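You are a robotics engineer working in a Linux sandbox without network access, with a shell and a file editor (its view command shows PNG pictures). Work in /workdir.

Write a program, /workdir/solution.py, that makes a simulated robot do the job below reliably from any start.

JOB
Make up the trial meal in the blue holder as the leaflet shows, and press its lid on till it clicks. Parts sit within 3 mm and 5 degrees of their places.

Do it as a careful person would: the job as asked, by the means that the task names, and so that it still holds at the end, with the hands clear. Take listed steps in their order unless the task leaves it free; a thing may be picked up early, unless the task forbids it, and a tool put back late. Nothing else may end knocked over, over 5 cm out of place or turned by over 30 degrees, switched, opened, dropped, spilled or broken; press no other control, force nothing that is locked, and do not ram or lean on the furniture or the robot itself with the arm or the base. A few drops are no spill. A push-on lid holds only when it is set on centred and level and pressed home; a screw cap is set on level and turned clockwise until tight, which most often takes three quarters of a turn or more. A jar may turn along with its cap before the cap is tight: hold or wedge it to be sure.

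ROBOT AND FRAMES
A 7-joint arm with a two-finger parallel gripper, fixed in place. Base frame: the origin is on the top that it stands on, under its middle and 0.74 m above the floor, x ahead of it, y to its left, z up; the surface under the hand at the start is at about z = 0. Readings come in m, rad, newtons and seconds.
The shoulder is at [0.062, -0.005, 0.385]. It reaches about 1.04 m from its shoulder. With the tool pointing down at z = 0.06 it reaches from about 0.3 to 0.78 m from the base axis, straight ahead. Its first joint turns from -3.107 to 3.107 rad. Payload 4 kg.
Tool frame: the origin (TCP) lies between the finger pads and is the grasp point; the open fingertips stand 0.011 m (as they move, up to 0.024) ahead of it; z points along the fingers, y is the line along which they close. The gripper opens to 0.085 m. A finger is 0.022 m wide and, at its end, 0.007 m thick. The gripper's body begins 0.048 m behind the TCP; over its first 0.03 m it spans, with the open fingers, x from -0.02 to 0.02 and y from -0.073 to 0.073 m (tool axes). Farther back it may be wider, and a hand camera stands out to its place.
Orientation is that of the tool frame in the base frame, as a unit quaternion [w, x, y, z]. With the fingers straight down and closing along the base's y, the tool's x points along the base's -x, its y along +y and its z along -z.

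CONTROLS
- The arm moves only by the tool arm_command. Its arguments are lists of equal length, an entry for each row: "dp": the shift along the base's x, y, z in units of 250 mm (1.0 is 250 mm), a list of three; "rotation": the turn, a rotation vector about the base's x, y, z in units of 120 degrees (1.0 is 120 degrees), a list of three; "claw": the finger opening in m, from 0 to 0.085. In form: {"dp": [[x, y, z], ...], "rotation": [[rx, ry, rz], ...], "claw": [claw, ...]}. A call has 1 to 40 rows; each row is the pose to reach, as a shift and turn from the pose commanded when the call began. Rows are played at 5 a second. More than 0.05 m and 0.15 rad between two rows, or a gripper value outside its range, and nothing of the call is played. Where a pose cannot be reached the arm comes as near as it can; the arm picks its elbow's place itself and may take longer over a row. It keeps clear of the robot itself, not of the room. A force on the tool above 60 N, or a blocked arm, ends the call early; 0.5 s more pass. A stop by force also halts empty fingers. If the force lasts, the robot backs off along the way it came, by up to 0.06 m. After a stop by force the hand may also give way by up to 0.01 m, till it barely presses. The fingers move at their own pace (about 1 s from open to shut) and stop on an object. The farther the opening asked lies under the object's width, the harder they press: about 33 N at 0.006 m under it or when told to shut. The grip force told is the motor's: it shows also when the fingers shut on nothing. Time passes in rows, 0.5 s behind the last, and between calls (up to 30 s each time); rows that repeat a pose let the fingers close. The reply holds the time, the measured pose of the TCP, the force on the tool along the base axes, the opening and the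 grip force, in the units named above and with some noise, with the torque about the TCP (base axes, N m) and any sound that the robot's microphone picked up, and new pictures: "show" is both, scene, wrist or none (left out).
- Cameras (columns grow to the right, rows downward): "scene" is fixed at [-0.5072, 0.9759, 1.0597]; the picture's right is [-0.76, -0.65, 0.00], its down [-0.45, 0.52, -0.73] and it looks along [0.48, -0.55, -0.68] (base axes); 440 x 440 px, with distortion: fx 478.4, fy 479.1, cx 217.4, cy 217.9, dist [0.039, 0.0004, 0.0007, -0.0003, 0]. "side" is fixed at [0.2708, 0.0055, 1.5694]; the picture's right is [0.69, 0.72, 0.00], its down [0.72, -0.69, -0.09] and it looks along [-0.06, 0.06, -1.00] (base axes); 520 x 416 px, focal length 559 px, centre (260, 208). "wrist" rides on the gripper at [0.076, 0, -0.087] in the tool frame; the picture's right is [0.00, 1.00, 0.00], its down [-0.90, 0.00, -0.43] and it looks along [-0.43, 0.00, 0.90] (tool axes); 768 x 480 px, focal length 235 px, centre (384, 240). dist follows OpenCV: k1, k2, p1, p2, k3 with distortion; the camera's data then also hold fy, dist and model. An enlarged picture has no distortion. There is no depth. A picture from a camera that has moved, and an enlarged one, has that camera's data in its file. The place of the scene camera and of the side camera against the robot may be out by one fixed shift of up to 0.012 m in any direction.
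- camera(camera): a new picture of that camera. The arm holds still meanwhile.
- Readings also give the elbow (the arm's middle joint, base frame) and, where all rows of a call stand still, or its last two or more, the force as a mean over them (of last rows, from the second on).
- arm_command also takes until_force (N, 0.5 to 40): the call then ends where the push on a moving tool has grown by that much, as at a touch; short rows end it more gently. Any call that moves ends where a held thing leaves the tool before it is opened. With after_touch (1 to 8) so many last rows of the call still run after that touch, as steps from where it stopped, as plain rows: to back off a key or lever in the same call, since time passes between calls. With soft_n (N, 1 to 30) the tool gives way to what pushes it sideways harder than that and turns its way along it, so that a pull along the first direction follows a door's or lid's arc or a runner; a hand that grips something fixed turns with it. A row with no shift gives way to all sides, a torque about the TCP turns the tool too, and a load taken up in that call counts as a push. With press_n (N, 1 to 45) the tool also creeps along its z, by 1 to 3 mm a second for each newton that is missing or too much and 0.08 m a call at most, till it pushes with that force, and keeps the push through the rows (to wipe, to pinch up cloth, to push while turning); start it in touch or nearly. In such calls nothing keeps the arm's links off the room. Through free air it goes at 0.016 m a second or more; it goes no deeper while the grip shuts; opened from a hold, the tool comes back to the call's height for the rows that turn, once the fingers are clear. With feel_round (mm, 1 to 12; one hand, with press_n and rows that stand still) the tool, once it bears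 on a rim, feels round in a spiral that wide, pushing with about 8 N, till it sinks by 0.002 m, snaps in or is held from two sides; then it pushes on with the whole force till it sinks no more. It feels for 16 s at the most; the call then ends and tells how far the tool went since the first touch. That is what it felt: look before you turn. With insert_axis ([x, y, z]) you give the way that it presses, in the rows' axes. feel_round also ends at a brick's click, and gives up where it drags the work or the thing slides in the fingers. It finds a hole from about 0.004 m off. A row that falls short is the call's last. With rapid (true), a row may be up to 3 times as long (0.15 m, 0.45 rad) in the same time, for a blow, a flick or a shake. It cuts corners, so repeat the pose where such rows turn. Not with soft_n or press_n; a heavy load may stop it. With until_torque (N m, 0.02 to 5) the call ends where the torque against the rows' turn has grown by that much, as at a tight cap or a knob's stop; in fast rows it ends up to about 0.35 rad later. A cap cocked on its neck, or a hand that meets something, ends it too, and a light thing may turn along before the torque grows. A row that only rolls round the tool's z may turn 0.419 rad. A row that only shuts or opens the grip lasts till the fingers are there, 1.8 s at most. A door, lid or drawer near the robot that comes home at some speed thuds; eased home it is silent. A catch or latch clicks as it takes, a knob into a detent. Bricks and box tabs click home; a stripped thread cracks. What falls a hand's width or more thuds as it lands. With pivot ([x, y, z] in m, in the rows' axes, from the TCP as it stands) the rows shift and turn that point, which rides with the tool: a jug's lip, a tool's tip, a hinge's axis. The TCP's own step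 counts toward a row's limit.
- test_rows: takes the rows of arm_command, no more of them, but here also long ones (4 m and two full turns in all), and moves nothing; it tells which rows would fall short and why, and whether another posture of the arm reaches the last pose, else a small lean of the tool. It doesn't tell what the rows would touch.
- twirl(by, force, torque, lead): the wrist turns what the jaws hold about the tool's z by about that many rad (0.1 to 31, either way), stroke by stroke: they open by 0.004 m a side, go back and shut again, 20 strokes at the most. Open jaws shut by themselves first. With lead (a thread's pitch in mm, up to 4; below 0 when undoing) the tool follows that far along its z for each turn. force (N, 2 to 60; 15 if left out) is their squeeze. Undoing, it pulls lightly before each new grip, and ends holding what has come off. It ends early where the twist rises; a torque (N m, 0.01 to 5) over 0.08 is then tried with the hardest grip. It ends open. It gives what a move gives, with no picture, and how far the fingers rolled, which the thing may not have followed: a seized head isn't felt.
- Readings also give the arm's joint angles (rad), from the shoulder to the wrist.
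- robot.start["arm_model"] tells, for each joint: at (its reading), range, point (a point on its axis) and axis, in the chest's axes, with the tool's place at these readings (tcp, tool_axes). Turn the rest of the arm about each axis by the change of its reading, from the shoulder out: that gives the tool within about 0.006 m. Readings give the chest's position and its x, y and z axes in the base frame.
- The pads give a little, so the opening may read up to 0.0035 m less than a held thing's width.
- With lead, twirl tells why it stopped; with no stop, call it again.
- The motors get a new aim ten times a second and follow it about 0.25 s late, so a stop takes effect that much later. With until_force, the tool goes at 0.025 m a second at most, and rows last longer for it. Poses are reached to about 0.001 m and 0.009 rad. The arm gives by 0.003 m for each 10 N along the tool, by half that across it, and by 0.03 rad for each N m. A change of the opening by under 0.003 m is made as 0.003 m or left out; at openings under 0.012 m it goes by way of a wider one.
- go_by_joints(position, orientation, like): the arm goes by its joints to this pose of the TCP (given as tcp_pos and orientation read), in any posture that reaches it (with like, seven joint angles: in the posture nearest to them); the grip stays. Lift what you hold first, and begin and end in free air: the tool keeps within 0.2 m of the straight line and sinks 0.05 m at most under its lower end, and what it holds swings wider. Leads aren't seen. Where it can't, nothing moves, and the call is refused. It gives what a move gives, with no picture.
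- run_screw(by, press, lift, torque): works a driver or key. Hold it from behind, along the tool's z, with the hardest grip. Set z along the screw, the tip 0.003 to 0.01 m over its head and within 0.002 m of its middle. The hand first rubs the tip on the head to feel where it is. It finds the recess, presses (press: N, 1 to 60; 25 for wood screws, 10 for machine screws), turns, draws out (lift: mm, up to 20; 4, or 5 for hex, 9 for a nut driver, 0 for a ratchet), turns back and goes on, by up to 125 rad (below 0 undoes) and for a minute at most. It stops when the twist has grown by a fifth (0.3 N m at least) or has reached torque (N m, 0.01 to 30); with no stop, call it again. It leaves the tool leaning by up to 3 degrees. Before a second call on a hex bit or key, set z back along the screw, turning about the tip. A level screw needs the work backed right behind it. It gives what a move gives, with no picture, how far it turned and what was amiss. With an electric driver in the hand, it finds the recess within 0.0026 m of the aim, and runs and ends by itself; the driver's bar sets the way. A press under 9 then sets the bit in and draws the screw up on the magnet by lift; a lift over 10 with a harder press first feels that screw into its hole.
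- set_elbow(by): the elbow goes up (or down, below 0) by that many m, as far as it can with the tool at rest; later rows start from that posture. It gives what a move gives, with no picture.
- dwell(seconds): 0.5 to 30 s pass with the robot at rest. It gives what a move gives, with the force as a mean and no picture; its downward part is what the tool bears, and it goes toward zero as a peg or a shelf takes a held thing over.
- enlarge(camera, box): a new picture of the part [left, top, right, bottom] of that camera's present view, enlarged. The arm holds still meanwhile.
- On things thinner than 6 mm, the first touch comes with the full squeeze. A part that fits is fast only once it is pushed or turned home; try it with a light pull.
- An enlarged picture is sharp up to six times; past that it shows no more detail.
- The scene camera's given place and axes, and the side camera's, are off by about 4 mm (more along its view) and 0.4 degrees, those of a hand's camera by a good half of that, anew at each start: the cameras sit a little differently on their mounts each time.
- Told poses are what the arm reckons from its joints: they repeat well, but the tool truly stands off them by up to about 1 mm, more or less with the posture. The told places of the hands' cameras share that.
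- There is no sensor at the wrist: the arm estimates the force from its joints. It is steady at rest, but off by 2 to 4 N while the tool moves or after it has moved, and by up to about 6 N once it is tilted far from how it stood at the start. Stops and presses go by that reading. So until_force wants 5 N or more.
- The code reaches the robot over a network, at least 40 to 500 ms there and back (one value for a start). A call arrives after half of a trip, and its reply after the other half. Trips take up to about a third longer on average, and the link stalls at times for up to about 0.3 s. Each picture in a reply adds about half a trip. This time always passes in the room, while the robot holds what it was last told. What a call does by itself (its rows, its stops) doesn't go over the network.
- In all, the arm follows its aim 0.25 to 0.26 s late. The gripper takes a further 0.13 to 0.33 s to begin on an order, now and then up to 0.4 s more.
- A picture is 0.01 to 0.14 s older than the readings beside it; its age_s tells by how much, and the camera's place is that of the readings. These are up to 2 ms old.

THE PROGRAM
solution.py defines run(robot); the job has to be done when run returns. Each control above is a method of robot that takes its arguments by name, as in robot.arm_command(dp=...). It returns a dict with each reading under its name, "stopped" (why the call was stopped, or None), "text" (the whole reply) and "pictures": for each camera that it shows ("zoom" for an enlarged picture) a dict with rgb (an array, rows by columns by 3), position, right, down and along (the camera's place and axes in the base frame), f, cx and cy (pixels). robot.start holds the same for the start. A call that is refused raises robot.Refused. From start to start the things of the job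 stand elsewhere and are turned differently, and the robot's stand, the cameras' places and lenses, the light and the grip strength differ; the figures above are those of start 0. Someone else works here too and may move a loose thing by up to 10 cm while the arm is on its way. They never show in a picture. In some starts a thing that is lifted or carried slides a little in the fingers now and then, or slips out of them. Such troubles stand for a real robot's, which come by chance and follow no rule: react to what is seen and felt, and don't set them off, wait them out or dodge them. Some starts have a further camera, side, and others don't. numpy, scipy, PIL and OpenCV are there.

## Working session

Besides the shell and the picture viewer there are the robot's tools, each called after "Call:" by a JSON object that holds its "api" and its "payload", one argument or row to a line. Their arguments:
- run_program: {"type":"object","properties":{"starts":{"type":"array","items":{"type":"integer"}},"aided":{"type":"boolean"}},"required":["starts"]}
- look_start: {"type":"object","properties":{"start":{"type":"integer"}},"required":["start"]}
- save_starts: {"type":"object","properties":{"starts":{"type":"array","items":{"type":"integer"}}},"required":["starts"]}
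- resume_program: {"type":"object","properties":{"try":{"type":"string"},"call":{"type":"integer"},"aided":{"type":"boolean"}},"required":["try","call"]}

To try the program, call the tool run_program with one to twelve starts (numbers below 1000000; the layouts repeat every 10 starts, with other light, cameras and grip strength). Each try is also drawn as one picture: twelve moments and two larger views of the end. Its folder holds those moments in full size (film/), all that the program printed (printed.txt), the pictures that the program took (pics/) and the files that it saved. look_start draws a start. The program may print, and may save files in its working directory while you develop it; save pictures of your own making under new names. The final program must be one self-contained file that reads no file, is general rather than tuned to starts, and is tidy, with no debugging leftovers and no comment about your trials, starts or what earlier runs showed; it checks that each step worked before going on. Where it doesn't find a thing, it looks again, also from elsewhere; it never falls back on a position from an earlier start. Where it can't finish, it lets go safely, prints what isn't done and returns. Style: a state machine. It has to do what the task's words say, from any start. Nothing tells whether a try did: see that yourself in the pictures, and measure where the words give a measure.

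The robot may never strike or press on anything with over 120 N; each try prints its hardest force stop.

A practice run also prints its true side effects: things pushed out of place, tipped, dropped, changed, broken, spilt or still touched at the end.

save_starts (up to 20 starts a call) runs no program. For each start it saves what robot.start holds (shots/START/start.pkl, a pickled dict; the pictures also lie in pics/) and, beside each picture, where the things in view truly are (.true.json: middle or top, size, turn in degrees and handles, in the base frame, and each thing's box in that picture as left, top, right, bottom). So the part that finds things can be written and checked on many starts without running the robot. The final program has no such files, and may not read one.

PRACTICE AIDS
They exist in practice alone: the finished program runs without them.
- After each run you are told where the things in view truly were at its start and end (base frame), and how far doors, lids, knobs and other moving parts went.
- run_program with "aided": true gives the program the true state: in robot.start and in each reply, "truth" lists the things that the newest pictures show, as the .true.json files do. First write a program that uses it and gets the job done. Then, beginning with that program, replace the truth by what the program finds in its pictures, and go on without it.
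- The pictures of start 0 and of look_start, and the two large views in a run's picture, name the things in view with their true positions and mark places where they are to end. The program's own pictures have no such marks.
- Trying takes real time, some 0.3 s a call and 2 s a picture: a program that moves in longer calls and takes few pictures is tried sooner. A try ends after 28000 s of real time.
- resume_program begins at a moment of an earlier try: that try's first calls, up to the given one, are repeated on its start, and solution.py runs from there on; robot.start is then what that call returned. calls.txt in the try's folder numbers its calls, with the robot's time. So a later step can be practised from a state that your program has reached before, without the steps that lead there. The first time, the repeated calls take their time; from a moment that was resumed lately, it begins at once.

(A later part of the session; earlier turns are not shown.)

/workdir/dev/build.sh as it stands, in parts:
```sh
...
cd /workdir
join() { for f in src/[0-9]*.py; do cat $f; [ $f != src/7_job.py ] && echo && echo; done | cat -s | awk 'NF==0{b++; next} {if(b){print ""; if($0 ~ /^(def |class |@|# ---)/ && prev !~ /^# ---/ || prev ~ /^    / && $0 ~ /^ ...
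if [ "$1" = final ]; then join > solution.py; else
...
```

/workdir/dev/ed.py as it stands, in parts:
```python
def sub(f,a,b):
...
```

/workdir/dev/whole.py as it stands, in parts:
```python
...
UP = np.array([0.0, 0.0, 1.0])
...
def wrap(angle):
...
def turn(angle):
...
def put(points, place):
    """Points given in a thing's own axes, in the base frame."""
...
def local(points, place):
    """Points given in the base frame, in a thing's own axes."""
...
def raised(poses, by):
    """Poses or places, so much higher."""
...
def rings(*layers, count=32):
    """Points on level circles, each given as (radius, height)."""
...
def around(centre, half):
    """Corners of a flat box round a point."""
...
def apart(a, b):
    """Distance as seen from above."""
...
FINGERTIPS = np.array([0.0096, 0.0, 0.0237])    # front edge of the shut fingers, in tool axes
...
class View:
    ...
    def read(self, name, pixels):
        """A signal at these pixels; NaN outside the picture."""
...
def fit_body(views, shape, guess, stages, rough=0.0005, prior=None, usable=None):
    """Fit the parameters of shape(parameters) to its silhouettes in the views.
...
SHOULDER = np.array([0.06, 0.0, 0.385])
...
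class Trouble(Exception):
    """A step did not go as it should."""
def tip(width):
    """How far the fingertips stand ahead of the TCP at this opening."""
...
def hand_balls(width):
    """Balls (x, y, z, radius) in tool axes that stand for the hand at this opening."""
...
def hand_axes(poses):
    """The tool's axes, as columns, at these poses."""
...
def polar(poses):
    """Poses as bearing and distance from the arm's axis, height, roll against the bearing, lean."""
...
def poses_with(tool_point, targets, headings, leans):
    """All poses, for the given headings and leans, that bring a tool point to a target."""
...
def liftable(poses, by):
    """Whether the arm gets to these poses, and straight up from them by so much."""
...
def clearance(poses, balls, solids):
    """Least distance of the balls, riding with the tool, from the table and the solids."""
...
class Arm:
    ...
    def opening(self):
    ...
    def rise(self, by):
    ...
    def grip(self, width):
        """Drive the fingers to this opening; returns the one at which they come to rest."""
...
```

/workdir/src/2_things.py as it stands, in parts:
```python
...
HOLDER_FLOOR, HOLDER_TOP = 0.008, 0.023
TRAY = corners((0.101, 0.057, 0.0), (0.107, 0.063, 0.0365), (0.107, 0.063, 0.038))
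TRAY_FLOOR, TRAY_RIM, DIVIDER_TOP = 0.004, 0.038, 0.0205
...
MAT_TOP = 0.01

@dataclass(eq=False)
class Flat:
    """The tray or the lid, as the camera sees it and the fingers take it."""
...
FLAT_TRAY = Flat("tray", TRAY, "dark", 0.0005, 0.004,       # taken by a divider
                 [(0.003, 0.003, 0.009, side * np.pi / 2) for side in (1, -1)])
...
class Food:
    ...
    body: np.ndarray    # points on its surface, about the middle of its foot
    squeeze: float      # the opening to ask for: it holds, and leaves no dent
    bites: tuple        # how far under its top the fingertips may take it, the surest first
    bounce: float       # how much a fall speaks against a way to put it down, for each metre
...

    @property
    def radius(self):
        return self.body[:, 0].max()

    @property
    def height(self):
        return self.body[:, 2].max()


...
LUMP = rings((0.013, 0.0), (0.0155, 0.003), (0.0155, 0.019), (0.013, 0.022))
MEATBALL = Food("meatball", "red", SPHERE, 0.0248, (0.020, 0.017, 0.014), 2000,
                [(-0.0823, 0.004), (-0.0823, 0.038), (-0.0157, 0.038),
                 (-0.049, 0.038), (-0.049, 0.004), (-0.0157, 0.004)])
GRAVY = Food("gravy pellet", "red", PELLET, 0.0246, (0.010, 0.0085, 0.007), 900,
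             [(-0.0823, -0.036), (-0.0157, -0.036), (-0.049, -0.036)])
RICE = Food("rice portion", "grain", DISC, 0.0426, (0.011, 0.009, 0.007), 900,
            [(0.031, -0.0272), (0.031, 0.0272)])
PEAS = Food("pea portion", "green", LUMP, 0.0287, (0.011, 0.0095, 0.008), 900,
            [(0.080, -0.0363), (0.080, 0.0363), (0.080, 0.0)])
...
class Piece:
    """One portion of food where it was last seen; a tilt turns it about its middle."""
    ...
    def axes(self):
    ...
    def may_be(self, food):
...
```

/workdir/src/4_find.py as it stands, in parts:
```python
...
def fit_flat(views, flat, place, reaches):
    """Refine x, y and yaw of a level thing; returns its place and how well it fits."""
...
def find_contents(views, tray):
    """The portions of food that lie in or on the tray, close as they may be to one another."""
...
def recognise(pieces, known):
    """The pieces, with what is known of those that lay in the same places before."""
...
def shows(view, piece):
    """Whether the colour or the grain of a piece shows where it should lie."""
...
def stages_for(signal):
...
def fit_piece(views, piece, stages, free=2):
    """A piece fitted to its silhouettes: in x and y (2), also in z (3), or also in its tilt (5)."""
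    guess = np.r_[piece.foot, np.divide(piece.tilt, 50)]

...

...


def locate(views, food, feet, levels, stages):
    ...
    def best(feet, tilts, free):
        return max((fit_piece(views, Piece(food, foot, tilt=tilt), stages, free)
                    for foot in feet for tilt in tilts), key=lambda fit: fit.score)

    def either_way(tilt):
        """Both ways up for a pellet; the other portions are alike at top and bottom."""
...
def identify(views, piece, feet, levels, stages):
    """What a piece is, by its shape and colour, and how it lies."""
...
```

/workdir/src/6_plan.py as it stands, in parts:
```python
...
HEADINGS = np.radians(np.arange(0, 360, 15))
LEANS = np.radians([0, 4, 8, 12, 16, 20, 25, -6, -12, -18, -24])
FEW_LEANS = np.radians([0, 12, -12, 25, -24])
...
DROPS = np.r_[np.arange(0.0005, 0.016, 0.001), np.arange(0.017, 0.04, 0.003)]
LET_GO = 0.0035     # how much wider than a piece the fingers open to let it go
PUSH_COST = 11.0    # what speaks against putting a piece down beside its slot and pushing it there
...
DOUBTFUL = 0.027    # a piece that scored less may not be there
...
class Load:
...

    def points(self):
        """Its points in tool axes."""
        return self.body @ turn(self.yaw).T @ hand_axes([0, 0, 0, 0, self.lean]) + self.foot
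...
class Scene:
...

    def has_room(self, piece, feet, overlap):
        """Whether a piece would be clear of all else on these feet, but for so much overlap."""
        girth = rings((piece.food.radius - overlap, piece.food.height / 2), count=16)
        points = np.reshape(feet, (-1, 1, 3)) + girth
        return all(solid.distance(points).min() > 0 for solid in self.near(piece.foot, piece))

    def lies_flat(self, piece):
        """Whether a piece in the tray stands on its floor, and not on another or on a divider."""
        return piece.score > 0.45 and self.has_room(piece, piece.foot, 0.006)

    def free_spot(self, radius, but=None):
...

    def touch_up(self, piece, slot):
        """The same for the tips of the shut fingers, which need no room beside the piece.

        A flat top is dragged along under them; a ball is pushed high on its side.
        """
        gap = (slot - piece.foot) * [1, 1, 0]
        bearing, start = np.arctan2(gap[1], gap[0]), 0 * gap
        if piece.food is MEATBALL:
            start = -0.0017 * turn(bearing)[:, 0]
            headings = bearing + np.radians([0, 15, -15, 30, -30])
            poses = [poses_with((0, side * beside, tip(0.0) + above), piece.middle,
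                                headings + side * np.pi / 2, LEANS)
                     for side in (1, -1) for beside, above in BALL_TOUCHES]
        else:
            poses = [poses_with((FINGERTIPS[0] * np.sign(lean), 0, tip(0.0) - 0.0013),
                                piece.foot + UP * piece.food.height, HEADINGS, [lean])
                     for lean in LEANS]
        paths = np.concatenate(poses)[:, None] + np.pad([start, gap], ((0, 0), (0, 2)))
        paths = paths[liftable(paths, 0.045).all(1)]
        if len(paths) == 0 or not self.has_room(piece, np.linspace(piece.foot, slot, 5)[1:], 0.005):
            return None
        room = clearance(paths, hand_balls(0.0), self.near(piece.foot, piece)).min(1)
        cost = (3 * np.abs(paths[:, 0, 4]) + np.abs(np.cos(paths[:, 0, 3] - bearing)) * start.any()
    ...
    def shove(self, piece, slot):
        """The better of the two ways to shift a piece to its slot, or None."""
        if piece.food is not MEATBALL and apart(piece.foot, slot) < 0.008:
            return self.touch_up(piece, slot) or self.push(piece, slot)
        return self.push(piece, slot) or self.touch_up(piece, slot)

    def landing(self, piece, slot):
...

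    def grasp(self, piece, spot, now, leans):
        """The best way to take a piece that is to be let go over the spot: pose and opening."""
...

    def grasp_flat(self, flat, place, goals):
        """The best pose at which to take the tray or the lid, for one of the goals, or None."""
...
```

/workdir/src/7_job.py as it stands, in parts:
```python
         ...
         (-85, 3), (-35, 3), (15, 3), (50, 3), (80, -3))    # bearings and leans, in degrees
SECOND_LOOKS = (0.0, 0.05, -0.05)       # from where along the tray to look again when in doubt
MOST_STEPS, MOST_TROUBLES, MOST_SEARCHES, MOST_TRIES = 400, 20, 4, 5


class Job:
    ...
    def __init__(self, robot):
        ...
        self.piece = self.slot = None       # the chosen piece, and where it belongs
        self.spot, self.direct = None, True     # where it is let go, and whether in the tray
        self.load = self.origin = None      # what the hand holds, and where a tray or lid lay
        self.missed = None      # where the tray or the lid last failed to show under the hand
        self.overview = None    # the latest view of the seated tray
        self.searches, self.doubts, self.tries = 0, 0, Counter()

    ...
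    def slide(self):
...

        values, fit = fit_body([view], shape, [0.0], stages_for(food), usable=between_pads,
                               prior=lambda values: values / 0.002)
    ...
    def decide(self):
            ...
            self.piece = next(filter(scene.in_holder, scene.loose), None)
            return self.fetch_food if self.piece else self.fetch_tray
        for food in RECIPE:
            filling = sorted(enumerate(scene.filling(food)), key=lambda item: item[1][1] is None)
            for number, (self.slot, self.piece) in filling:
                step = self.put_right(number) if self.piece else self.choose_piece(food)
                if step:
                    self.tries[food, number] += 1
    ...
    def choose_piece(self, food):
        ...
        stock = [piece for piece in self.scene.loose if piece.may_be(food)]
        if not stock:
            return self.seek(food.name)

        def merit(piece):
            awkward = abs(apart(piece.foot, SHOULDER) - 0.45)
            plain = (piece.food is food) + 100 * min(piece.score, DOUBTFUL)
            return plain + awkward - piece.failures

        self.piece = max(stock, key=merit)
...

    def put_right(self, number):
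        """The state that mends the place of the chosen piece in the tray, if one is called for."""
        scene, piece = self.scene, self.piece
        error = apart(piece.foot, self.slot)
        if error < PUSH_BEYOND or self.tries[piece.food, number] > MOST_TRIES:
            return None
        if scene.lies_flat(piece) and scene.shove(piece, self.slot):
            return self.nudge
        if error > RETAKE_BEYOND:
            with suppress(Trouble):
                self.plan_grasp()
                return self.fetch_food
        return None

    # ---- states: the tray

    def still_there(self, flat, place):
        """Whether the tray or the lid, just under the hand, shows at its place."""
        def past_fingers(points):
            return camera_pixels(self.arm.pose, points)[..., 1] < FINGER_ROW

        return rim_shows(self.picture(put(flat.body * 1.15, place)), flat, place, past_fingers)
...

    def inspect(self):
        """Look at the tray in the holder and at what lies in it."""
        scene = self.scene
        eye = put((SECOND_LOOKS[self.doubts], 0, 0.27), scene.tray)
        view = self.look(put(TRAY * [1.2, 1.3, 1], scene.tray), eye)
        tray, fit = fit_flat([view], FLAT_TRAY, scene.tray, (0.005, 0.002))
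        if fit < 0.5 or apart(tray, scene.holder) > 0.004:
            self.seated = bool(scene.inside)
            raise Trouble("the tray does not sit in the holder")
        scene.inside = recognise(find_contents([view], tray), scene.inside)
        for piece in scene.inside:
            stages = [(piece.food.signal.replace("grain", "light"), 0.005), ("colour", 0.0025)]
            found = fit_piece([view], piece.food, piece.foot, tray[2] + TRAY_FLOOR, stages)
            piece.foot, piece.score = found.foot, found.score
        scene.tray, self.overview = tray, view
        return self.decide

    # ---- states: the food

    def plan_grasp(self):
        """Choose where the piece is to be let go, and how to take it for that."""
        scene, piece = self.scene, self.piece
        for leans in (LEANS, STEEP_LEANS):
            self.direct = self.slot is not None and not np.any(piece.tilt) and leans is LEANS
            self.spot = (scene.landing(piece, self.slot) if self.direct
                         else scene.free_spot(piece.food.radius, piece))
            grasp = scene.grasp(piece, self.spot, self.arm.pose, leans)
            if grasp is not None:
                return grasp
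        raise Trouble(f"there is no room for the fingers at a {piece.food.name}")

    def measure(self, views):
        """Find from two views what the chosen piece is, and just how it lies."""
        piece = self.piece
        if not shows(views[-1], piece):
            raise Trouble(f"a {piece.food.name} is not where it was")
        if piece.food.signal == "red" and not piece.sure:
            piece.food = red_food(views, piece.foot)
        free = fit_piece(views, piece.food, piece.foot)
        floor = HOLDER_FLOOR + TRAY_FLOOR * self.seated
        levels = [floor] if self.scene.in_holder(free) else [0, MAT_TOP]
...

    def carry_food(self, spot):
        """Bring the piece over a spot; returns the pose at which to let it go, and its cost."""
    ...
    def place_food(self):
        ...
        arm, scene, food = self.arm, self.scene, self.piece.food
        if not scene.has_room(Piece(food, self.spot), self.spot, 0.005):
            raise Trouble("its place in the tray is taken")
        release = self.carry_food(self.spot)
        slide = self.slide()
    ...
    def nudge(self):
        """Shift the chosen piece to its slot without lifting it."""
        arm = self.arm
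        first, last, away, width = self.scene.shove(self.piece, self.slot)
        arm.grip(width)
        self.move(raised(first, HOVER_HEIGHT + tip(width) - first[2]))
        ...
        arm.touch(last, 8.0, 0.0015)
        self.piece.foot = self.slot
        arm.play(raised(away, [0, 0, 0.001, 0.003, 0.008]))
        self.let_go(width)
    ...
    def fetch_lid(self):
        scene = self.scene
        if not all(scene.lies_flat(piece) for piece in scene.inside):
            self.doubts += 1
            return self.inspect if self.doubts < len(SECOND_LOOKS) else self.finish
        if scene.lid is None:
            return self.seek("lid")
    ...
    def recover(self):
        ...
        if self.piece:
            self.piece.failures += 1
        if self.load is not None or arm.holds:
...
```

```bash
cd /workdir/dev; python3 - <<'E'
from ed import sub
sub('4_find.py','''        return max((fit_piece(views, Piece(food, foot, tilt=tilt), stages, free)
                    for foot in feet for tilt in tilts), key=lambda fit: fit.score)
''','''        return max((fit_piece(views, Piece(food, foot, tilt=tilt), stages, free)
                    for foot in feet for tilt in tilts),
                   key=lambda fit: fit.score + 0.04 * fit.axes[2, 2])
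''')
sub('4_find.py','''    """A piece fitted to its silhouettes: in x and y (2), also in z (3), or also in its tilt (5)."""''',
'''    """A piece fitted to its silhouettes in x and y (2), in z too (3), or in its tilt too (5)."""''')

# ---- plans
sub('6_plan.py','''LET_GO = ''','''MOST_LEAN = 0.72    # of the hand, to set upright what it has taken askew
LET_GO = ''')
sub('6_plan.py','''    def points(self):
        """Its points in tool axes."""''','''    def leaning(self, lean):
        """The same, to be put down with the hand at another lean."""
        body = (self.points() - self.foot) @ hand_axes([0, 0, 0, 0, lean]).T
        return Load(body, self.foot, 0.0, lean)

    def points(self):
        """Its points in tool axes."""''')
sub('6_plan.py','''@dataclass
class Scene:''','''def righting(piece, grasps):
    """The leans at which a piece taken at these poses is most upright, and the tilts left then."""
    x, _, z = np.moveaxis(piece.axes[:, 2] @ hand_axes(grasps), -1, 0)
    leans = np.arctan2(-x, -z).clip(-MOST_LEAN, MOST_LEAN)
    return leans, np.arccos((-x * np.sin(leans) - z * np.cos(leans)).clip(-1, 1))


@dataclass
class Scene:''')
sub('6_plan.py','''    def lies_flat(self, piece):
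        """Whether a piece in the tray stands on its floor, and not on another or on a divider."""
        return piece.score > 0.45 and self.has_room(piece, piece.foot, 0.006)
''','''    def lies_flat(self, piece):
        """Whether a piece in the tray stands upright on its floor."""
        return not np.any(piece.tilt) and piece.foot[2] < self.tray[2] + TRAY_FLOOR + 0.002
''')
sub('6_plan.py','''    def touch_up(self, piece, slot):
        """The same for the tips of the shut fingers, which need no room beside the piece.

        A flat top is dragged along under them; a ball is pushed high on its side.
        """
        gap = (slot - piece.foot) * [1, 1, 0]
        bearing, start = np.arctan2(gap[1], gap[0]), 0 * gap
        if piece.food is MEATBALL:
            start = -0.0017 * turn(bearing)[:, 0]
            headings = bearing + np.radians([0, 15, -15, 30, -30])
            poses = [poses_with((0, side * beside, tip(0.0) + above), piece.middle,
                                headings + side * np.pi / 2, LEANS)
                     for side in (1, -1) for beside, above in BALL_TOUCHES]
        else:
            poses = [poses_with((FINGERTIPS[0] * np.sign(lean), 0, tip(0.0) - 0.0013),
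                                piece.foot + UP * piece.food.height, HEADINGS, [lean])
                     for lean in LEANS]
        paths = np.concatenate(poses)[:, None] + np.pad([start, gap], ((0, 0), (0, 2)))
        paths = paths[liftable(paths, 0.045).all(1)]
        if len(paths) == 0 or not self.has_room(piece, np.linspace(piece.foot, slot, 5)[1:], 0.005):
            return None
''','''    def touch_up(self, piece, slot, on_top=True):
        """The same for the tips of the shut fingers, which need no room beside the piece.

        They drag it by its top, under which a ball rolls half as far, or push a ball high up.
        """
        gap = (slot - piece.foot) * [1, 1, 0]
        bearing, start = np.arctan2(gap[1], gap[0]), 0 * gap
        if on_top:
            gap *= 1 + (piece.food is MEATBALL)
            poses = [poses_with((FINGERTIPS[0] * np.sign(lean), 0, tip(0.0) - 0.0013), piece.top,
                                HEADINGS, [lean]) for lean in LEANS]
        else:
            start = -0.0017 * turn(bearing)[:, 0]
            headings = bearing + np.radians([0, 15, -15, 30, -30])
            poses = [poses_with((0, side * beside, tip(0.0) + above), piece.middle,
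                                headings + side * np.pi / 2, LEANS)
                     for side in (1, -1) for beside, above in BALL_TOUCHES]
        paths = np.concatenate(poses)[:, None] + np.pad([start, gap], ((0, 0), (0, 2)))
        paths = paths[liftable(paths, 0.045).all(1)]
        if len(paths) == 0 or not self.has_room(piece, np.linspace(piece.foot, slot, 5)[1:], 0.005):
            return None
''')
sub('6_plan.py','''        """The better of the two ways to shift a piece to its slot, or None."""
        if piece.food is not MEATBALL and apart(piece.foot, slot) < 0.008:
            return self.touch_up(piece, slot) or self.push(piece, slot)
        return self.push(piece, slot) or self.touch_up(piece, slot)
''','''        """The best of the ways to shift a piece to its slot, or None."""
        if not self.lies_flat(piece):
            return self.touch_up(piece, slot)
        if piece.food is MEATBALL:
            return (self.push(piece, slot) or self.touch_up(piece, slot, on_top=False)
                    or self.touch_up(piece, slot))
        if apart(piece.foot, slot) < 0.008:
            return self.touch_up(piece, slot) or self.push(piece, slot)
        return self.push(piece, slot) or self.touch_up(piece, slot)

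    def staging(self, piece, now):
        """The nearest spot to which a piece can be shoved for the fingers to get round it."""
        scene = replace(self, inside=[other for other in self.inside if other is not piece])
        offsets = rings(*[(distance, 0) for distance in np.arange(0.005, 0.04, 0.005)], count=12)
        spots = [spot for spot in put(offsets, np.r_[piece.foot, self.tray[3]])
                 if self.has_room(piece, spot, 0.003) and self.shove(piece, spot)]
        return next((spot for spot in spots
                     if scene.grasp(replace(piece, foot=spot), now, FEW_LEANS)),
                    spots[len(spots) // 2] if spots else None)
''')
s=open('/workdir/src/6_plan.py').read()
i,j=s.index('    def grasp(self'),s.index('    def grasp_flat(')
s=s[:i]+'''    def grasp(self, piece, now, leans, spot=None):
        """The best way to take a piece, to let it go over the spot: pose, its width, opening."""
        food, best, least = piece.food, None, np.inf
        solids, axis = self.near(piece.foot, piece), piece.axes[:, 2]
        headings = self.holder[3] + HEADINGS
        along = np.abs(np.sin(headings) * axis[0] - np.cos(headings) * axis[1])
        # The pads come to its round side, or to the faces of one that lies on that.
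        sides = ((2 * food.radius, headings[along < 0.22], abs(axis[2])),
                 (food.height, headings[along > 0.96], 1.0))
        for side, shift, lean, bite in itertools.product(sides, SHIFTS, leans, food.bites):
            width, headings, steep = side
            own = awkward(lean, shift) + 400 * (food.bites[0] - bite)
            tips = piece.middle + UP * (steep * (food.height / 2 - bite) - (1 - steep) * 0.003)
            if own > least or len(headings) == 0:
                continue
            grasps = poses_with((shift, 0, tip(width)), tips, headings, [lean])
            grasps = grasps[liftable(grasps, 0.06)]
            if len(grasps) == 0:
                continue
            if spot is not None:
                load = Load.taken(food.body, np.r_[piece.foot, 0], grasps[0])
                own += min(self.release(piece, load, spot)[1], 200)
            own += (strain(grasps) + 0.3 * np.abs(polar(grasps)[:, 3] - polar(now)[3])
                    + 10 * righting(piece, grasps)[1])
            above = clearance(raised(grasps, 0.055), hand_balls(width + 0.016), solids)
            for play in (0.016, 0.007):
                room = clearance(grasps, np.r_[hand_balls(width), hand_balls(width + play)], solids)
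                room = np.minimum(room, above)
                cost = (own + 2 * (play < 0.01) + 200 * (0.005 - room).clip(0)
                        + np.where(room > 0, 0, np.inf))
                if cost.min() < least:
                    best, least = (grasps[cost.argmin()], width, width + play), cost.min()
        return best

'''+s[j:]
open('/workdir/src/6_plan.py','w').write(s)
sub('6_plan.py','''        girth = rings((piece.food.radius - overlap, piece.food.height / 2), count=16)
        points = np.reshape(feet, (-1, 1, 3)) + girth
''','''        girth = rings((piece.food.radius - overlap, 0), count=16) @ piece.axes.T
        points = np.reshape(feet, (-1, 1, 3)) + girth + UP * piece.food.height / 2
''')

# ---- job
sub('7_job.py','''SECOND_LOOKS = (0.0, 0.05, -0.05)       # from where along the tray to look again when in doubt
MOST_STEPS, MOST_TROUBLES, MOST_SEARCHES, MOST_TRIES = 400, 20, 4, 5
''','''MOST_STEPS, MOST_TROUBLES, MOST_SEARCHES = 500, 30, 4
MOST_SHOVES, MOST_TRIES = 3, 12     # of a piece that is nearly right, and in all for one slot
''')
sub('7_job.py','''        self.spot, self.direct = None, True     # where it is let go, and whether in the tray
''','''        self.spot = None        # where in the tray it is let go, or is shoved to
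''')
sub('7_job.py','''        self.searches, self.doubts, self.tries = 0, 0, Counter()''','''        self.searches, self.tries = 0, Counter()''')
sub('7_job.py','''stages_for(food), usable''','''stages_for(food.signal), usable''')
sub('7_job.py','''        values, fit = fit_body([view], shape, [0.0], stages_for(food.signal), usable=between_pads,
                               prior=lambda values: values / 0.002)
''','''        values, fit = fit_body([view], shape, [0.0], stages_for(food.signal),
                               prior=lambda values: values / 0.002, usable=between_pads)
''')
sub('7_job.py','''            return self.fetch_food if self.piece else self.fetch_tray
''','''            return self.fetch_food if self.piece else self.fetch_tray
        unknown = [piece for piece in scene.inside if not piece.sure]
        if unknown:
            self.piece = max(unknown, key=scene.out_of_place)
            return self.examine
''')
sub('7_job.py','''        if not stock:
            return self.seek(food.name)
''','''        if not self.scene.has_room(Piece(food, self.slot), self.slot, 0.005):
            return self.finish
        if not stock:
            return self.seek(food.name)
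''')
sub('7_job.py','awkward - piece.failures','awkward - piece.attempts')
sub('7_job.py','''            awkward = abs(apart(piece.foot, SHOULDER) - 0.45)
            plain = (piece.food is food) + 100 * min(piece.score, DOUBTFUL)
            return plain + awkward - piece.attempts
''','''            plain = (piece.food is food) + 100 * min(piece.score, DOUBTFUL)
            return plain + abs(apart(piece.foot, SHOULDER) - 0.45) - piece.attempts
''')
s=open('/workdir/src/7_job.py').read()
i,j=s.index('    def put_right('),s.index('    # ---- states: the tray')
s=s[:i]+'''    def put_right(self, number):
        """The state that mends the place of the chosen piece in the tray, if one is called for."""
        piece = self.piece
        error, stubborn = apart(piece.foot, self.slot), piece.attempts >= MOST_SHOVES
        if error < (RETAKE_BEYOND if stubborn else PUSH_BEYOND) \\
                or self.tries[piece.food, number] > MOST_TRIES:
            return None
        shove = self.scene.shove(piece, self.slot)
        step = self.take_out() if error > RETAKE_BEYOND and (stubborn or not shove) else None
        if shove and not step:
            self.spot, step = self.slot, self.nudge
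        return step

    def take_out(self):
        """The state that takes the chosen piece from the tray, or makes room for that; or None."""
        if self.scene.grasp(self.piece, self.arm.pose, np.r_[LEANS, STEEP_LEANS]):
            return self.fetch_food
        self.spot = self.scene.staging(self.piece, self.arm.pose)
        return None if self.spot is None else self.nudge

'''+s[j:]
i,j=s.index('    def inspect('),s.index('    def carry_food(')
s=s[:i]+'''    def inspect(self):
        """Look at the tray in the holder and at what lies in it."""
        scene = self.scene
        view = self.look(put(TRAY * [1.25, 1.4, 1], scene.tray), scene.tray[:3] + UP * 0.27)
        tray, fit = fit_flat([view], FLAT_TRAY, scene.tray, (0.005, 0.002))
        if fit < 0.5 or apart(tray, scene.holder) > 0.004:
            self.seated = bool(scene.inside)
            raise Trouble("the tray does not sit in the holder")
        before, scene.inside = scene.inside, recognise(find_contents([view], tray), scene.inside)
        for piece in scene.inside:
            piece.foot[2] = tray[2] + TRAY_FLOOR
            piece.foot = fit_piece([view], piece, [(piece.food.on_black, 0.005),
                                                   ("colour", 0.0025)]).foot
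            piece.sure &= any(apart(old.foot, piece.foot) < 0.006 for old in before)
        scene.tray, self.overview = tray, view
        return self.decide

    def examine(self):
        """Find from all sides what an unexpected piece in the tray is, and how it lies."""
        scene, piece, views = self.scene, self.piece, [self.overview]
        for offset in rings((0.06, 0.19), count=4):
            with suppress(Trouble):
                views.append(self.look(around(piece.foot + UP * 0.025, piece.food.radius + 0.03),
                                       put(offset, np.r_[piece.foot, scene.tray[3]])))
        sight = views[0].eye - piece.middle
        feet = piece.foot + np.outer([0.002, 0.016, 0.03], sight / sight[2])
        found = identify(views, piece, feet, piece.foot[2:], stages_for(piece.food.on_black))
        piece.food, piece.foot, piece.tilt = found.food, found.foot, found.tilt
        piece.sure = scene.lies_flat(piece)
        if piece.sure:
            return self.decide
        self.tries["strays"] += 1
        return self.tries["strays"] < 2 * MOST_TRIES and self.take_out() or self.finish

    # ---- states: the food

    def plan_grasp(self):
        """Choose where in the tray the piece is let go, if it can go there, and how to take it."""
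        scene, piece, now = self.scene, self.piece, self.arm.pose
        if self.slot is not None and not np.any(piece.tilt):
            self.spot = scene.landing(piece, self.slot)
            grasp = scene.grasp(piece, now, LEANS, self.spot)
            if grasp:
                return grasp
        self.spot, grasp = None, scene.grasp(piece, now, np.r_[LEANS, STEEP_LEANS])
        if not grasp:
            raise Trouble(f"there is no room for the fingers at a {piece.food.name}")
        return grasp

    def measure(self, views):
        """Find from two views what the chosen piece on the table is, and just how it lies."""
        piece = self.piece
        if not shows(views[-1], piece):
            raise Trouble(f"a {piece.food.name} is not where it was")
        levels = [HOLDER_FLOOR] if self.scene.in_holder(piece) else [0, MAT_TOP]
        found = identify(views, piece, [piece.foot], levels, stages_for(piece.food.signal))
        if found.score < 0.45:
            raise Trouble(f"a {piece.food.name} does not show clearly")
        piece.food, piece.foot, piece.tilt, piece.sure = found.food, found.foot, found.tilt, True

    def fetch_food(self):
        """Take the chosen piece; one on the table is first looked at from two places."""
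        arm, scene, piece, food = self.arm, self.scene, self.piece, self.piece.food
        on_table = piece in scene.loose
        if on_table:
            first = self.look(around(piece.middle, 0.045), piece.foot + UP * 0.2)
            seen = [near for near in self.refresh([first], piece.foot, 0.06) if near.may_be(food)]
            if not seen:
                missed = piece.score > DOUBTFUL and self.seated
                return self.seek(food.name) if missed else self.decide
            piece = self.piece = min(seen, key=lambda other: apart(other.foot, piece.foot))
            piece.food, piece.foot[2] = food, MAT_TOP / 2
            piece.foot = fit_piece([first], piece, stages_for(food.signal)).foot
        grasp, width, arm.claw = self.plan_grasp()
        for _ in range(3):
            hover = raised(grasp, max(0.04, HOVER_HEIGHT + tip(arm.claw) - grasp[2]))
            self.move(hover)
            if not on_table:
                break
            self.measure([first, self.picture(around(piece.middle, food.radius + 0.014))])
            if piece.food is not food:
                return self.decide
            grasp, width, arm.claw = self.plan_grasp()
            if np.abs(wrap(grasp[3:] - hover[3:])).max() < 0.3:
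                break
        self.move(raised(grasp, food.height + 0.005 if on_table else 0.035), exact=True)
        self.descend(grasp)
        arm.grip(width - food.squeeze)
        if not arm.holds:
            raise Trouble(f"the fingers did not shut on a {food.name}")
        for pieces in (scene.loose, scene.inside):
            pieces[:] = [other for other in pieces if other is not piece]
        self.load = Load.taken(piece.body - piece.foot, np.r_[piece.foot, 0], arm.measured)
        self.load.foot[1], self.searches = 0, 0     # the fingers have centred it
        arm.rise(max(0.02, CARRY_HEIGHT - piece.body[:, 2].min()))
        if self.spot is not None:
            return self.place_food
        self.load = self.load.leaning(righting(piece, grasp)[0])
        return self.put_aside

'''+s[j:]
open('/workdir/src/7_job.py','w').write(s)
sub('7_job.py','''        if not scene.has_room(Piece(food, self.spot), self.spot, 0.005):
            raise Trouble("its place in the tray is taken")
''','')
sub('7_job.py','''        """Shift the chosen piece to its slot without lifting it."""
        arm = self.arm
        first, last, away, width = self.scene.shove(self.piece, self.slot)
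''','''        """Shift the chosen piece to its spot without lifting it."""
        arm = self.arm
        first, last, away, width = self.scene.shove(self.piece, self.spot)
''')
sub('7_job.py','''        self.piece.foot = self.slot
''','''        self.piece.foot, self.piece.attempts = self.spot, self.piece.attempts + 1
''')
sub('7_job.py','''        if not all(scene.lies_flat(piece) for piece in scene.inside):
            self.doubts += 1
            return self.inspect if self.doubts < len(SECOND_LOOKS) else self.finish
''','')
sub('7_job.py','self.piece.failures += 1','self.piece.attempts += 1')
sub('6_plan.py','''    def has_room(self''','''    def out_of_place(self, piece):
        """How far a piece in the tray lies from the nearest slot for its food."""
        return apart(piece.food.slots, local(piece.foot, self.tray)).min()

    def has_room(self''')
sub('2_things.py','''    squeeze: float      # the opening to ask for: it holds, and leaves no dent
''','''    squeeze: float      # how much less than its width to ask for: it holds, and leaves no dent
''')
sub('2_things.py','SPHERE, 0.0248','SPHERE, 0.0052'); sub('2_things.py','PELLET, 0.0246','PELLET, 0.0054'); sub('2_things.py','DISC, 0.0426','DISC, 0.0044'); sub('2_things.py','LUMP, 0.0287','LUMP, 0.0023')
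sub('2_things.py','''    @property
    def radius(self):''','''    @property
    def on_black(self):
        """The signal in which it stands out from the tray."""
        return "light" if self.signal == "grain" else self.signal

    @property
    def radius(self):''')
E
grep -n "LUMP\|pea" ../src/2_things.py; grep -h "piece .*grip" ../runs/036*/log.txt ../runs/031*/log.txt | awk '{for(i=1;i<NF;i++) if($i=="grip") print $(i+1), $(i+2)}' | sort -n | awk '{a[NR]=$0} END{for(i=1;i<=NR;i+=12) printf "%s | ", a[i]}'; grep -h -A40 "STATE fetch_food ('pea" ../runs/031*/log.txt | grep " piece " | awk '{for(i=1;i<NF;i++) if($i=="grip") printf "%s %s | ", $(i+1), $(i+2)}'
```

```text
43:    bounce: float       # how much a fall speaks against a way to put it down, for each metre
64:LUMP = rings((0.013, 0.0), (0.0155, 0.003), (0.0155, 0.019), (0.013, 0.022))
72:PEAS = Food("pea portion", "green", LUMP, 0.0023, (0.011, 0.0095, 0.008), 900,
0.0249 0.0 | 0.0268 5.4 | 0.0269 5.3 | 0.0272 6.6 | 0.0279 9.8 | 0.0283 8.8 | 0.0284 9.6 | 0.0289 13.2 | 0.0291 15.0 | 0.0293 15.8 | 0.03 13.6 | 0.0304 23.9 | 0.0308 4.6 | 0.0312 5.2 | 0.0312 7.7 | 0.0331 0.0 | 0.0448 5.8 | 0.0452 4.9 | 0.046 0.1 | 0.0308 6.4 | 0.0308 7.7 | 0.0304 6.2 | 0.0304 6.6 | 0.0316 4.3 | 0.0312 5.6 | 0.0308 4.7 | 0.0308 4.6 | 0.0308 5.1 | 0.0312 6.8 | 0.0312 6.4 | 0.0312 6.6 | 0.0312 6.3 | 0.0312 5.2 | 0.0312 6.6 | 0.0308 9.7 | 0.0305 7.9 | 0.0313 8.2 | 0.0313 5.0 | 0.0308 4.9 | 0.0308 5.3 | 0.0308 6.0 | 0.0312 7.7 | 0.0312 6.5 | 
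```

```bash
cd /workdir; wc -l src/*.py; cat dev/build.sh; cat dev/hooks.py; cat dev/stress0.py
```

```text
   89 src/1_head.py
  142 src/2_things.py
  220 src/3_vision.py
  315 src/4_find.py
  248 src/5_motion.py
  328 src/6_plan.py
  555 src/7_job.py
 1897 total
#!/bin/bash
# dev build (with hooks, and optionally an experiment file) or final build
cd /workdir
join() { for f in src/[0-9]*.py; do cat $f; [ $f != src/7_job.py ] && echo && echo; done | cat -s | awk 'NF==0{b++; next} {if(b){print ""; if($0 ~ /^(def |class |@|# ---)/ && prev !~ /^# ---/ || prev ~ /^    / && $0 ~ /^[A-Z#]/) print ""}; b=0; print; prev=$0}'; }
if [ "$1" = final ]; then join > solution.py; else
{ join; cat dev/hooks.py; [ -n "$1" ] && cat $1; } > solution.py; fi
python3 -m py_compile solution.py && wc -l solution.py


# ======================= development hooks (not part of the final program) =======================
import pickle as _pk, sys as _sys, traceback as _tb, json as _json, os as _os, time as _time
np.set_printoptions(precision=4, suppress=True, linewidth=250)
_LOG = open('log.txt', 'w', buffering=1)
_S = dict(n=0, state='', t=0.0, job=None, truth=None)
def log(*a): print(f"{_S['t']:6.1f}", *a, file=_LOG)
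class _Spy:
    def __init__(s, r): s.r = r; s.start = r.start; s.Refused = r.Refused; s.calls = 0
    def __getattr__(s, name):
        f = getattr(s.r, name)
        def call(**kw):
            s.calls += 1
            try: o = f(**kw)
            except s.Refused as e:
                log('REFUSED', name, e); raise
            _S['t'] = o.get('time_s', _S['t'])
            if 'truth' in o: _S['truth'] = o['truth']
            if name in ('arm_command', 'go_by_joints'):
                extra = {k: v for k, v in kw.items() if k not in ('dp', 'rotation', 'claw', 'like', 'position', 'orientation')}
                log(f'  #{s.calls}', name[:3], len(kw.get('dp', [])), extra or '', o['tcp_pos'], 'w', o['gripper_width'], o['grip_force'], 'F', o['wrist_force'], 'q', np.round(o['joint angles'], 2).tolist(), (o['stopped'] or '')[:70], o.get('heard', ''), 'REACH' if 'out of reach' in o['text'] else '')
            for cam, p in o.get('pictures', {}).items():
                j = _S['job']; c = j.scene; n = f"p{s.calls:04d}_{_S['state']}"
                cv2.imwrite(n + '.png', p['rgb'][..., ::-1], [cv2.IMWRITE_PNG_COMPRESSION, 1])
                _pk.dump(dict(pic={k: v for k, v in p.items() if k != 'rgb'}, truth=o.get('truth'), shift=j.camera.shift, error=j.camera.error.copy(), white=j.camera.white, pose=j.arm.pose, width=j.arm.reading['gripper_width'],
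                              food=j.piece.food.name if j.piece else None, foot=j.piece.foot.copy() if j.piece else None, slot=j.slot, spot=j.spot, load=None if j.load is None else (j.load.foot.copy(), j.load.yaw, j.load.lean),
                              holder=c.holder, tray=c.tray, lid=c.lid, leaflet=c.leaflet, t=_S['t']), open(n + '.pkl', 'wb'))
                log(f'  #{s.calls} PIC', n)
            return o
        return call
def _near(name, p):
    T = [t for t in (_S['truth'] or []) if name in t['name']]
    if not T or p is None: return ''
    t = min(T, key=lambda t: apart(t['centre'], p))
    return f"err {np.round((np.array(p[:2]) - t['centre'][:2]) * 1000, 1)} z {t['foot_top_z'][0]} tilt {t['tilt']} yaw {t['yaw']}"
def _uv(p, slot, c): return np.round(((p - slot) @ turn(c.tray[3]))[:2] * 1000, 1).tolist()
def _wrap(name):
    f = getattr(Job, name)
    def state(self):
        c = self.scene
        _S['state'], _S['job'] = name, self; log('STATE', name, (self.piece.food.name, self.piece.foot) if self.piece else ''); c0 = _time.process_time()
        try: return f(self)
        except Trouble as e:
            log('TROUBLE', name, e); raise
        finally:
            if name in ('begin', 'survey', 'search'):
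                log(' holder', c.holder, 'err', self.camera.error, 'leaflet', c.leaflet, 'tray', c.tray, 'lid', c.lid, 'mats', [(m.centre, np.round(m.half, 3)) for m in c.mats])
                for p in c.loose: log('   ', p.food.name, p.foot, round(float(p.score), 3), _near(p.food.name, p.foot))
            if name == 'inspect' and self.seated:
                log(' tray', np.round(local(c.tray[:3], c.holder)[:2] * 1000, 1), round(np.degrees(wrap(c.tray[3] - c.holder[3])), 1), _near('tray', c.tray))
                log(' inside', len(c.inside), ' '.join(f"{fd.name[0]}{k}{_uv(p.foot, s, c)}{'' if p.score > 0.6 else '?%.2f' % p.score}" for fd in RECIPE for k, (s, p) in enumerate(c.filling(fd)) if p))
            if name == 'fetch_food' and self.piece:
                log(' piece', self.piece.foot, np.round(self.piece.tilt, 2), _near(self.piece.food.name, self.piece.foot), 'grip', self.arm.opening, self.arm.reading['grip_force'], 'lean', round(np.degrees(self.arm.pose[4])), 'foot', self.load and self.load.foot)
            if _time.process_time() - c0 > 3: log(' cpu', round(_time.process_time() - c0, 1))
    state.__name__ = name
    setattr(Job, name, state)
for _n in 'begin survey search fetch_tray seat_tray inspect fetch_food place_food put_aside nudge fetch_lid press_lid check_lid recover finish'.split():
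    if hasattr(Job, _n): _wrap(_n)
def _tap(cls, name, show):
    f = getattr(cls, name)
    def g(*a, **k):
        r = f(*a, **k); log('  ', name, show(r, *a)); return r
    setattr(cls, name, g)
_tap(Job, 'slide', lambda r, *a: np.round(r * 1000, 1))
_tap(Job, 'lower_flat', lambda r, *a: round(r * 1000, 1))
_tap(Job, 'carry_food', lambda r, j, spot: f"off {_uv(spot, j.slot, j.scene) if j.slot is not None else spot} drop {1000 * ((r[:3] + hand_axes(r) @ j.load.foot)[2] - spot[2]):.1f} hd {np.degrees(wrap(r[3] - j.scene.holder[3])):.0f} lean {np.degrees(r[4]):.0f}")
_ff = fit_flat
def fit_flat(views, flat, place, *a):
    r = _ff(views, flat, place, *a)
    if _S['state'] != 'inspect': log('   fit', flat.name, np.round((r[0] - place)[:2] * 1000, 1), round(float(r[1]), 2), _near(flat.name, r[0]))
    return r
_rf = red_food
def red_food(views, foot):
    r = _rf(views, foot)
    T = [t for t in (_S['truth'] or []) if 'meatball' in t['name'] or 'gravy' in t['name']]
    log('   red_food', r.name, 'truth', T and min(T, key=lambda t: apart(t['centre'], foot))['name'], 'scores', round(fit_piece(views, MEATBALL, foot).score, 2), round(fit_tilted(views, GRAVY, foot).score, 2), 'redness', round(float(redness(views, foot + UP * 0.016)), 3))
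    return r
_run = run
def run(robot):
    try: _run(_Spy(robot))
    except Exception:
        log(_tb.format_exc()); print(_tb.format_exc()[-900:])


def resumed(robot, meta):
    """A job in the state of an earlier try (for experiments)."""
    Camera.__init__ = lambda self, start: None
    j = Job(robot); c = j.scene; _S['job'] = j
    j.camera.shift, j.camera.error, j.camera.white = (np.array(meta[k]) for k in ('shift', 'error', 'white'))
    j.camera.white = j.camera.white.astype(np.float32)
    c.holder, c.tray, c.lid, c.leaflet = (None if meta[k] is None else np.array(meta[k]) for k in ('holder', 'tray', 'lid', 'leaflet'))
    j.seated = True; j.arm.claw = meta['width']
    return j

# data collection: drop pieces over the tray, take views, go on regardless
import zlib
_cf = Job.carry_food
_ST = dict(rng=None, n=0)
def _slip(j):
    arm, c, rng = j.arm, j.scene, _ST['rng']
    target = put((rng.uniform(-0.1, 0.1), rng.uniform(-0.055, 0.055), 0), c.tray)
    rel, cost = c.release(j.piece, j.load, j.spot)
    foot = rel[:3] + hand_axes(rel) @ j.load.foot
    goal = raised(rel, max(0.012, CARRY_HEIGHT - foot[2]))
    goal[:2] += (target - foot)[:2]
    rows = j.way_to(goal)
    if rows is None: return False
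    if rng.random() < 0.6 and len(rows) > 8:      # let go on the move
        d = rows[-4] - rows[-5]; keep = rows[:-3].copy(); keep[:, :2] += np.linspace(0, 1, len(keep))[:, None] * (rows[-1] - rows[-4])[:2]
        arm.follow(keep[:-4]); j.load = None; arm.claw = 2 * j.piece.food.radius + 0.012
        tail = [keep[-1] + np.r_[d[:2] * k * 0.6, 0, 0, 0] for k in (1, 2)]
        arm.play(list(keep[-4:]) + tail) if False else _late(arm, list(keep[-4:]) + tail)
    else:
        arm.follow(rows); j.load = None; arm.grip(2 * j.piece.food.radius + 0.012)
    j.load = None; arm.take_measured()
    return True
def _late(arm, rows):
    rows = np.array(rows); turns = Rotation.from_matrix(hand_axes(rows) @ arm.axes.T).as_rotvec()
    old = float(_ST['claw'])
    arm.reading = arm.robot.arm_command(dp=((rows[:, :3] - arm.at) / 0.25).tolist(), rotation=(turns / np.radians(120)).tolist(), claw=[old] * 2 + [float(arm.claw)] * (len(rows) - 2))
    arm.take_measured(); arm.grip(arm.claw)
def _views(j, before):
    c = j.scene; _S['state'] = 'stray'
    j.arm.rise(0.05)
    j.look(put(TRAY * [1.2, 1.3, 1], c.tray), put((0, 0, 0.27), c.tray))
    T = [t for t in _S['truth'] if j.piece.food.name in t['name'] and apart(t['centre'], c.tray) < 0.2 and all(apart(t['centre'], b) > 0.004 for b in before)]
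    for t in T: log('SLIPPED', t['name'], np.round(local(np.array(t['centre']), c.tray) * 1000), 'tilt', t['tilt'], 'yaw', t['yaw'], t['foot_top_z'])
    if T and (np.abs(local(np.array(T[0]['centre']), c.tray)[:2]) < [0.118, 0.074]).all():
        for o in rings((0.06, 0.18), count=4):
            with suppress(Trouble):
                p = np.array(T[0]['centre']); j.look(around(p, j.piece.food.radius + 0.03), put(o, np.r_[p[:2], 0.02, c.tray[3]]))
def carry_food(j, spot):
    if _ST['rng'] is None: _ST['rng'] = np.random.default_rng(zlib.crc32(j.camera.white.tobytes())); _ST['from'] = _ST['rng'].choice([2, 4, 6, 6, 7, 9, 9, 10, 11])
    if _S['state'] == 'place_food' and len(j.scene.inside) >= _ST['from'] and _ST['rng'].random() < 0.7 and _ST['n'] < 9:
        _ST['claw'] = j.arm.claw
        before = [p.foot for p in j.scene.inside + j.scene.loose if p.food is j.piece.food]
        if _slip(j):
            _ST['n'] += 1; _views(j, before)
            raise Trouble('SIMULATED slip')
    return _cf(j, spot)
Job.carry_food = carry_food
_cp = Job.choose_piece
def choose_piece(j, food):
    if not j.scene.has_room(Piece(food, j.slot), j.slot, 0.005) or not any(p.may_be(food) for p in j.scene.loose): log('SKIP', food.name); return None
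    return _cp(j, food)
Job.choose_piece = choose_piece
Job.fetch_lid = lambda j: j.finish
```

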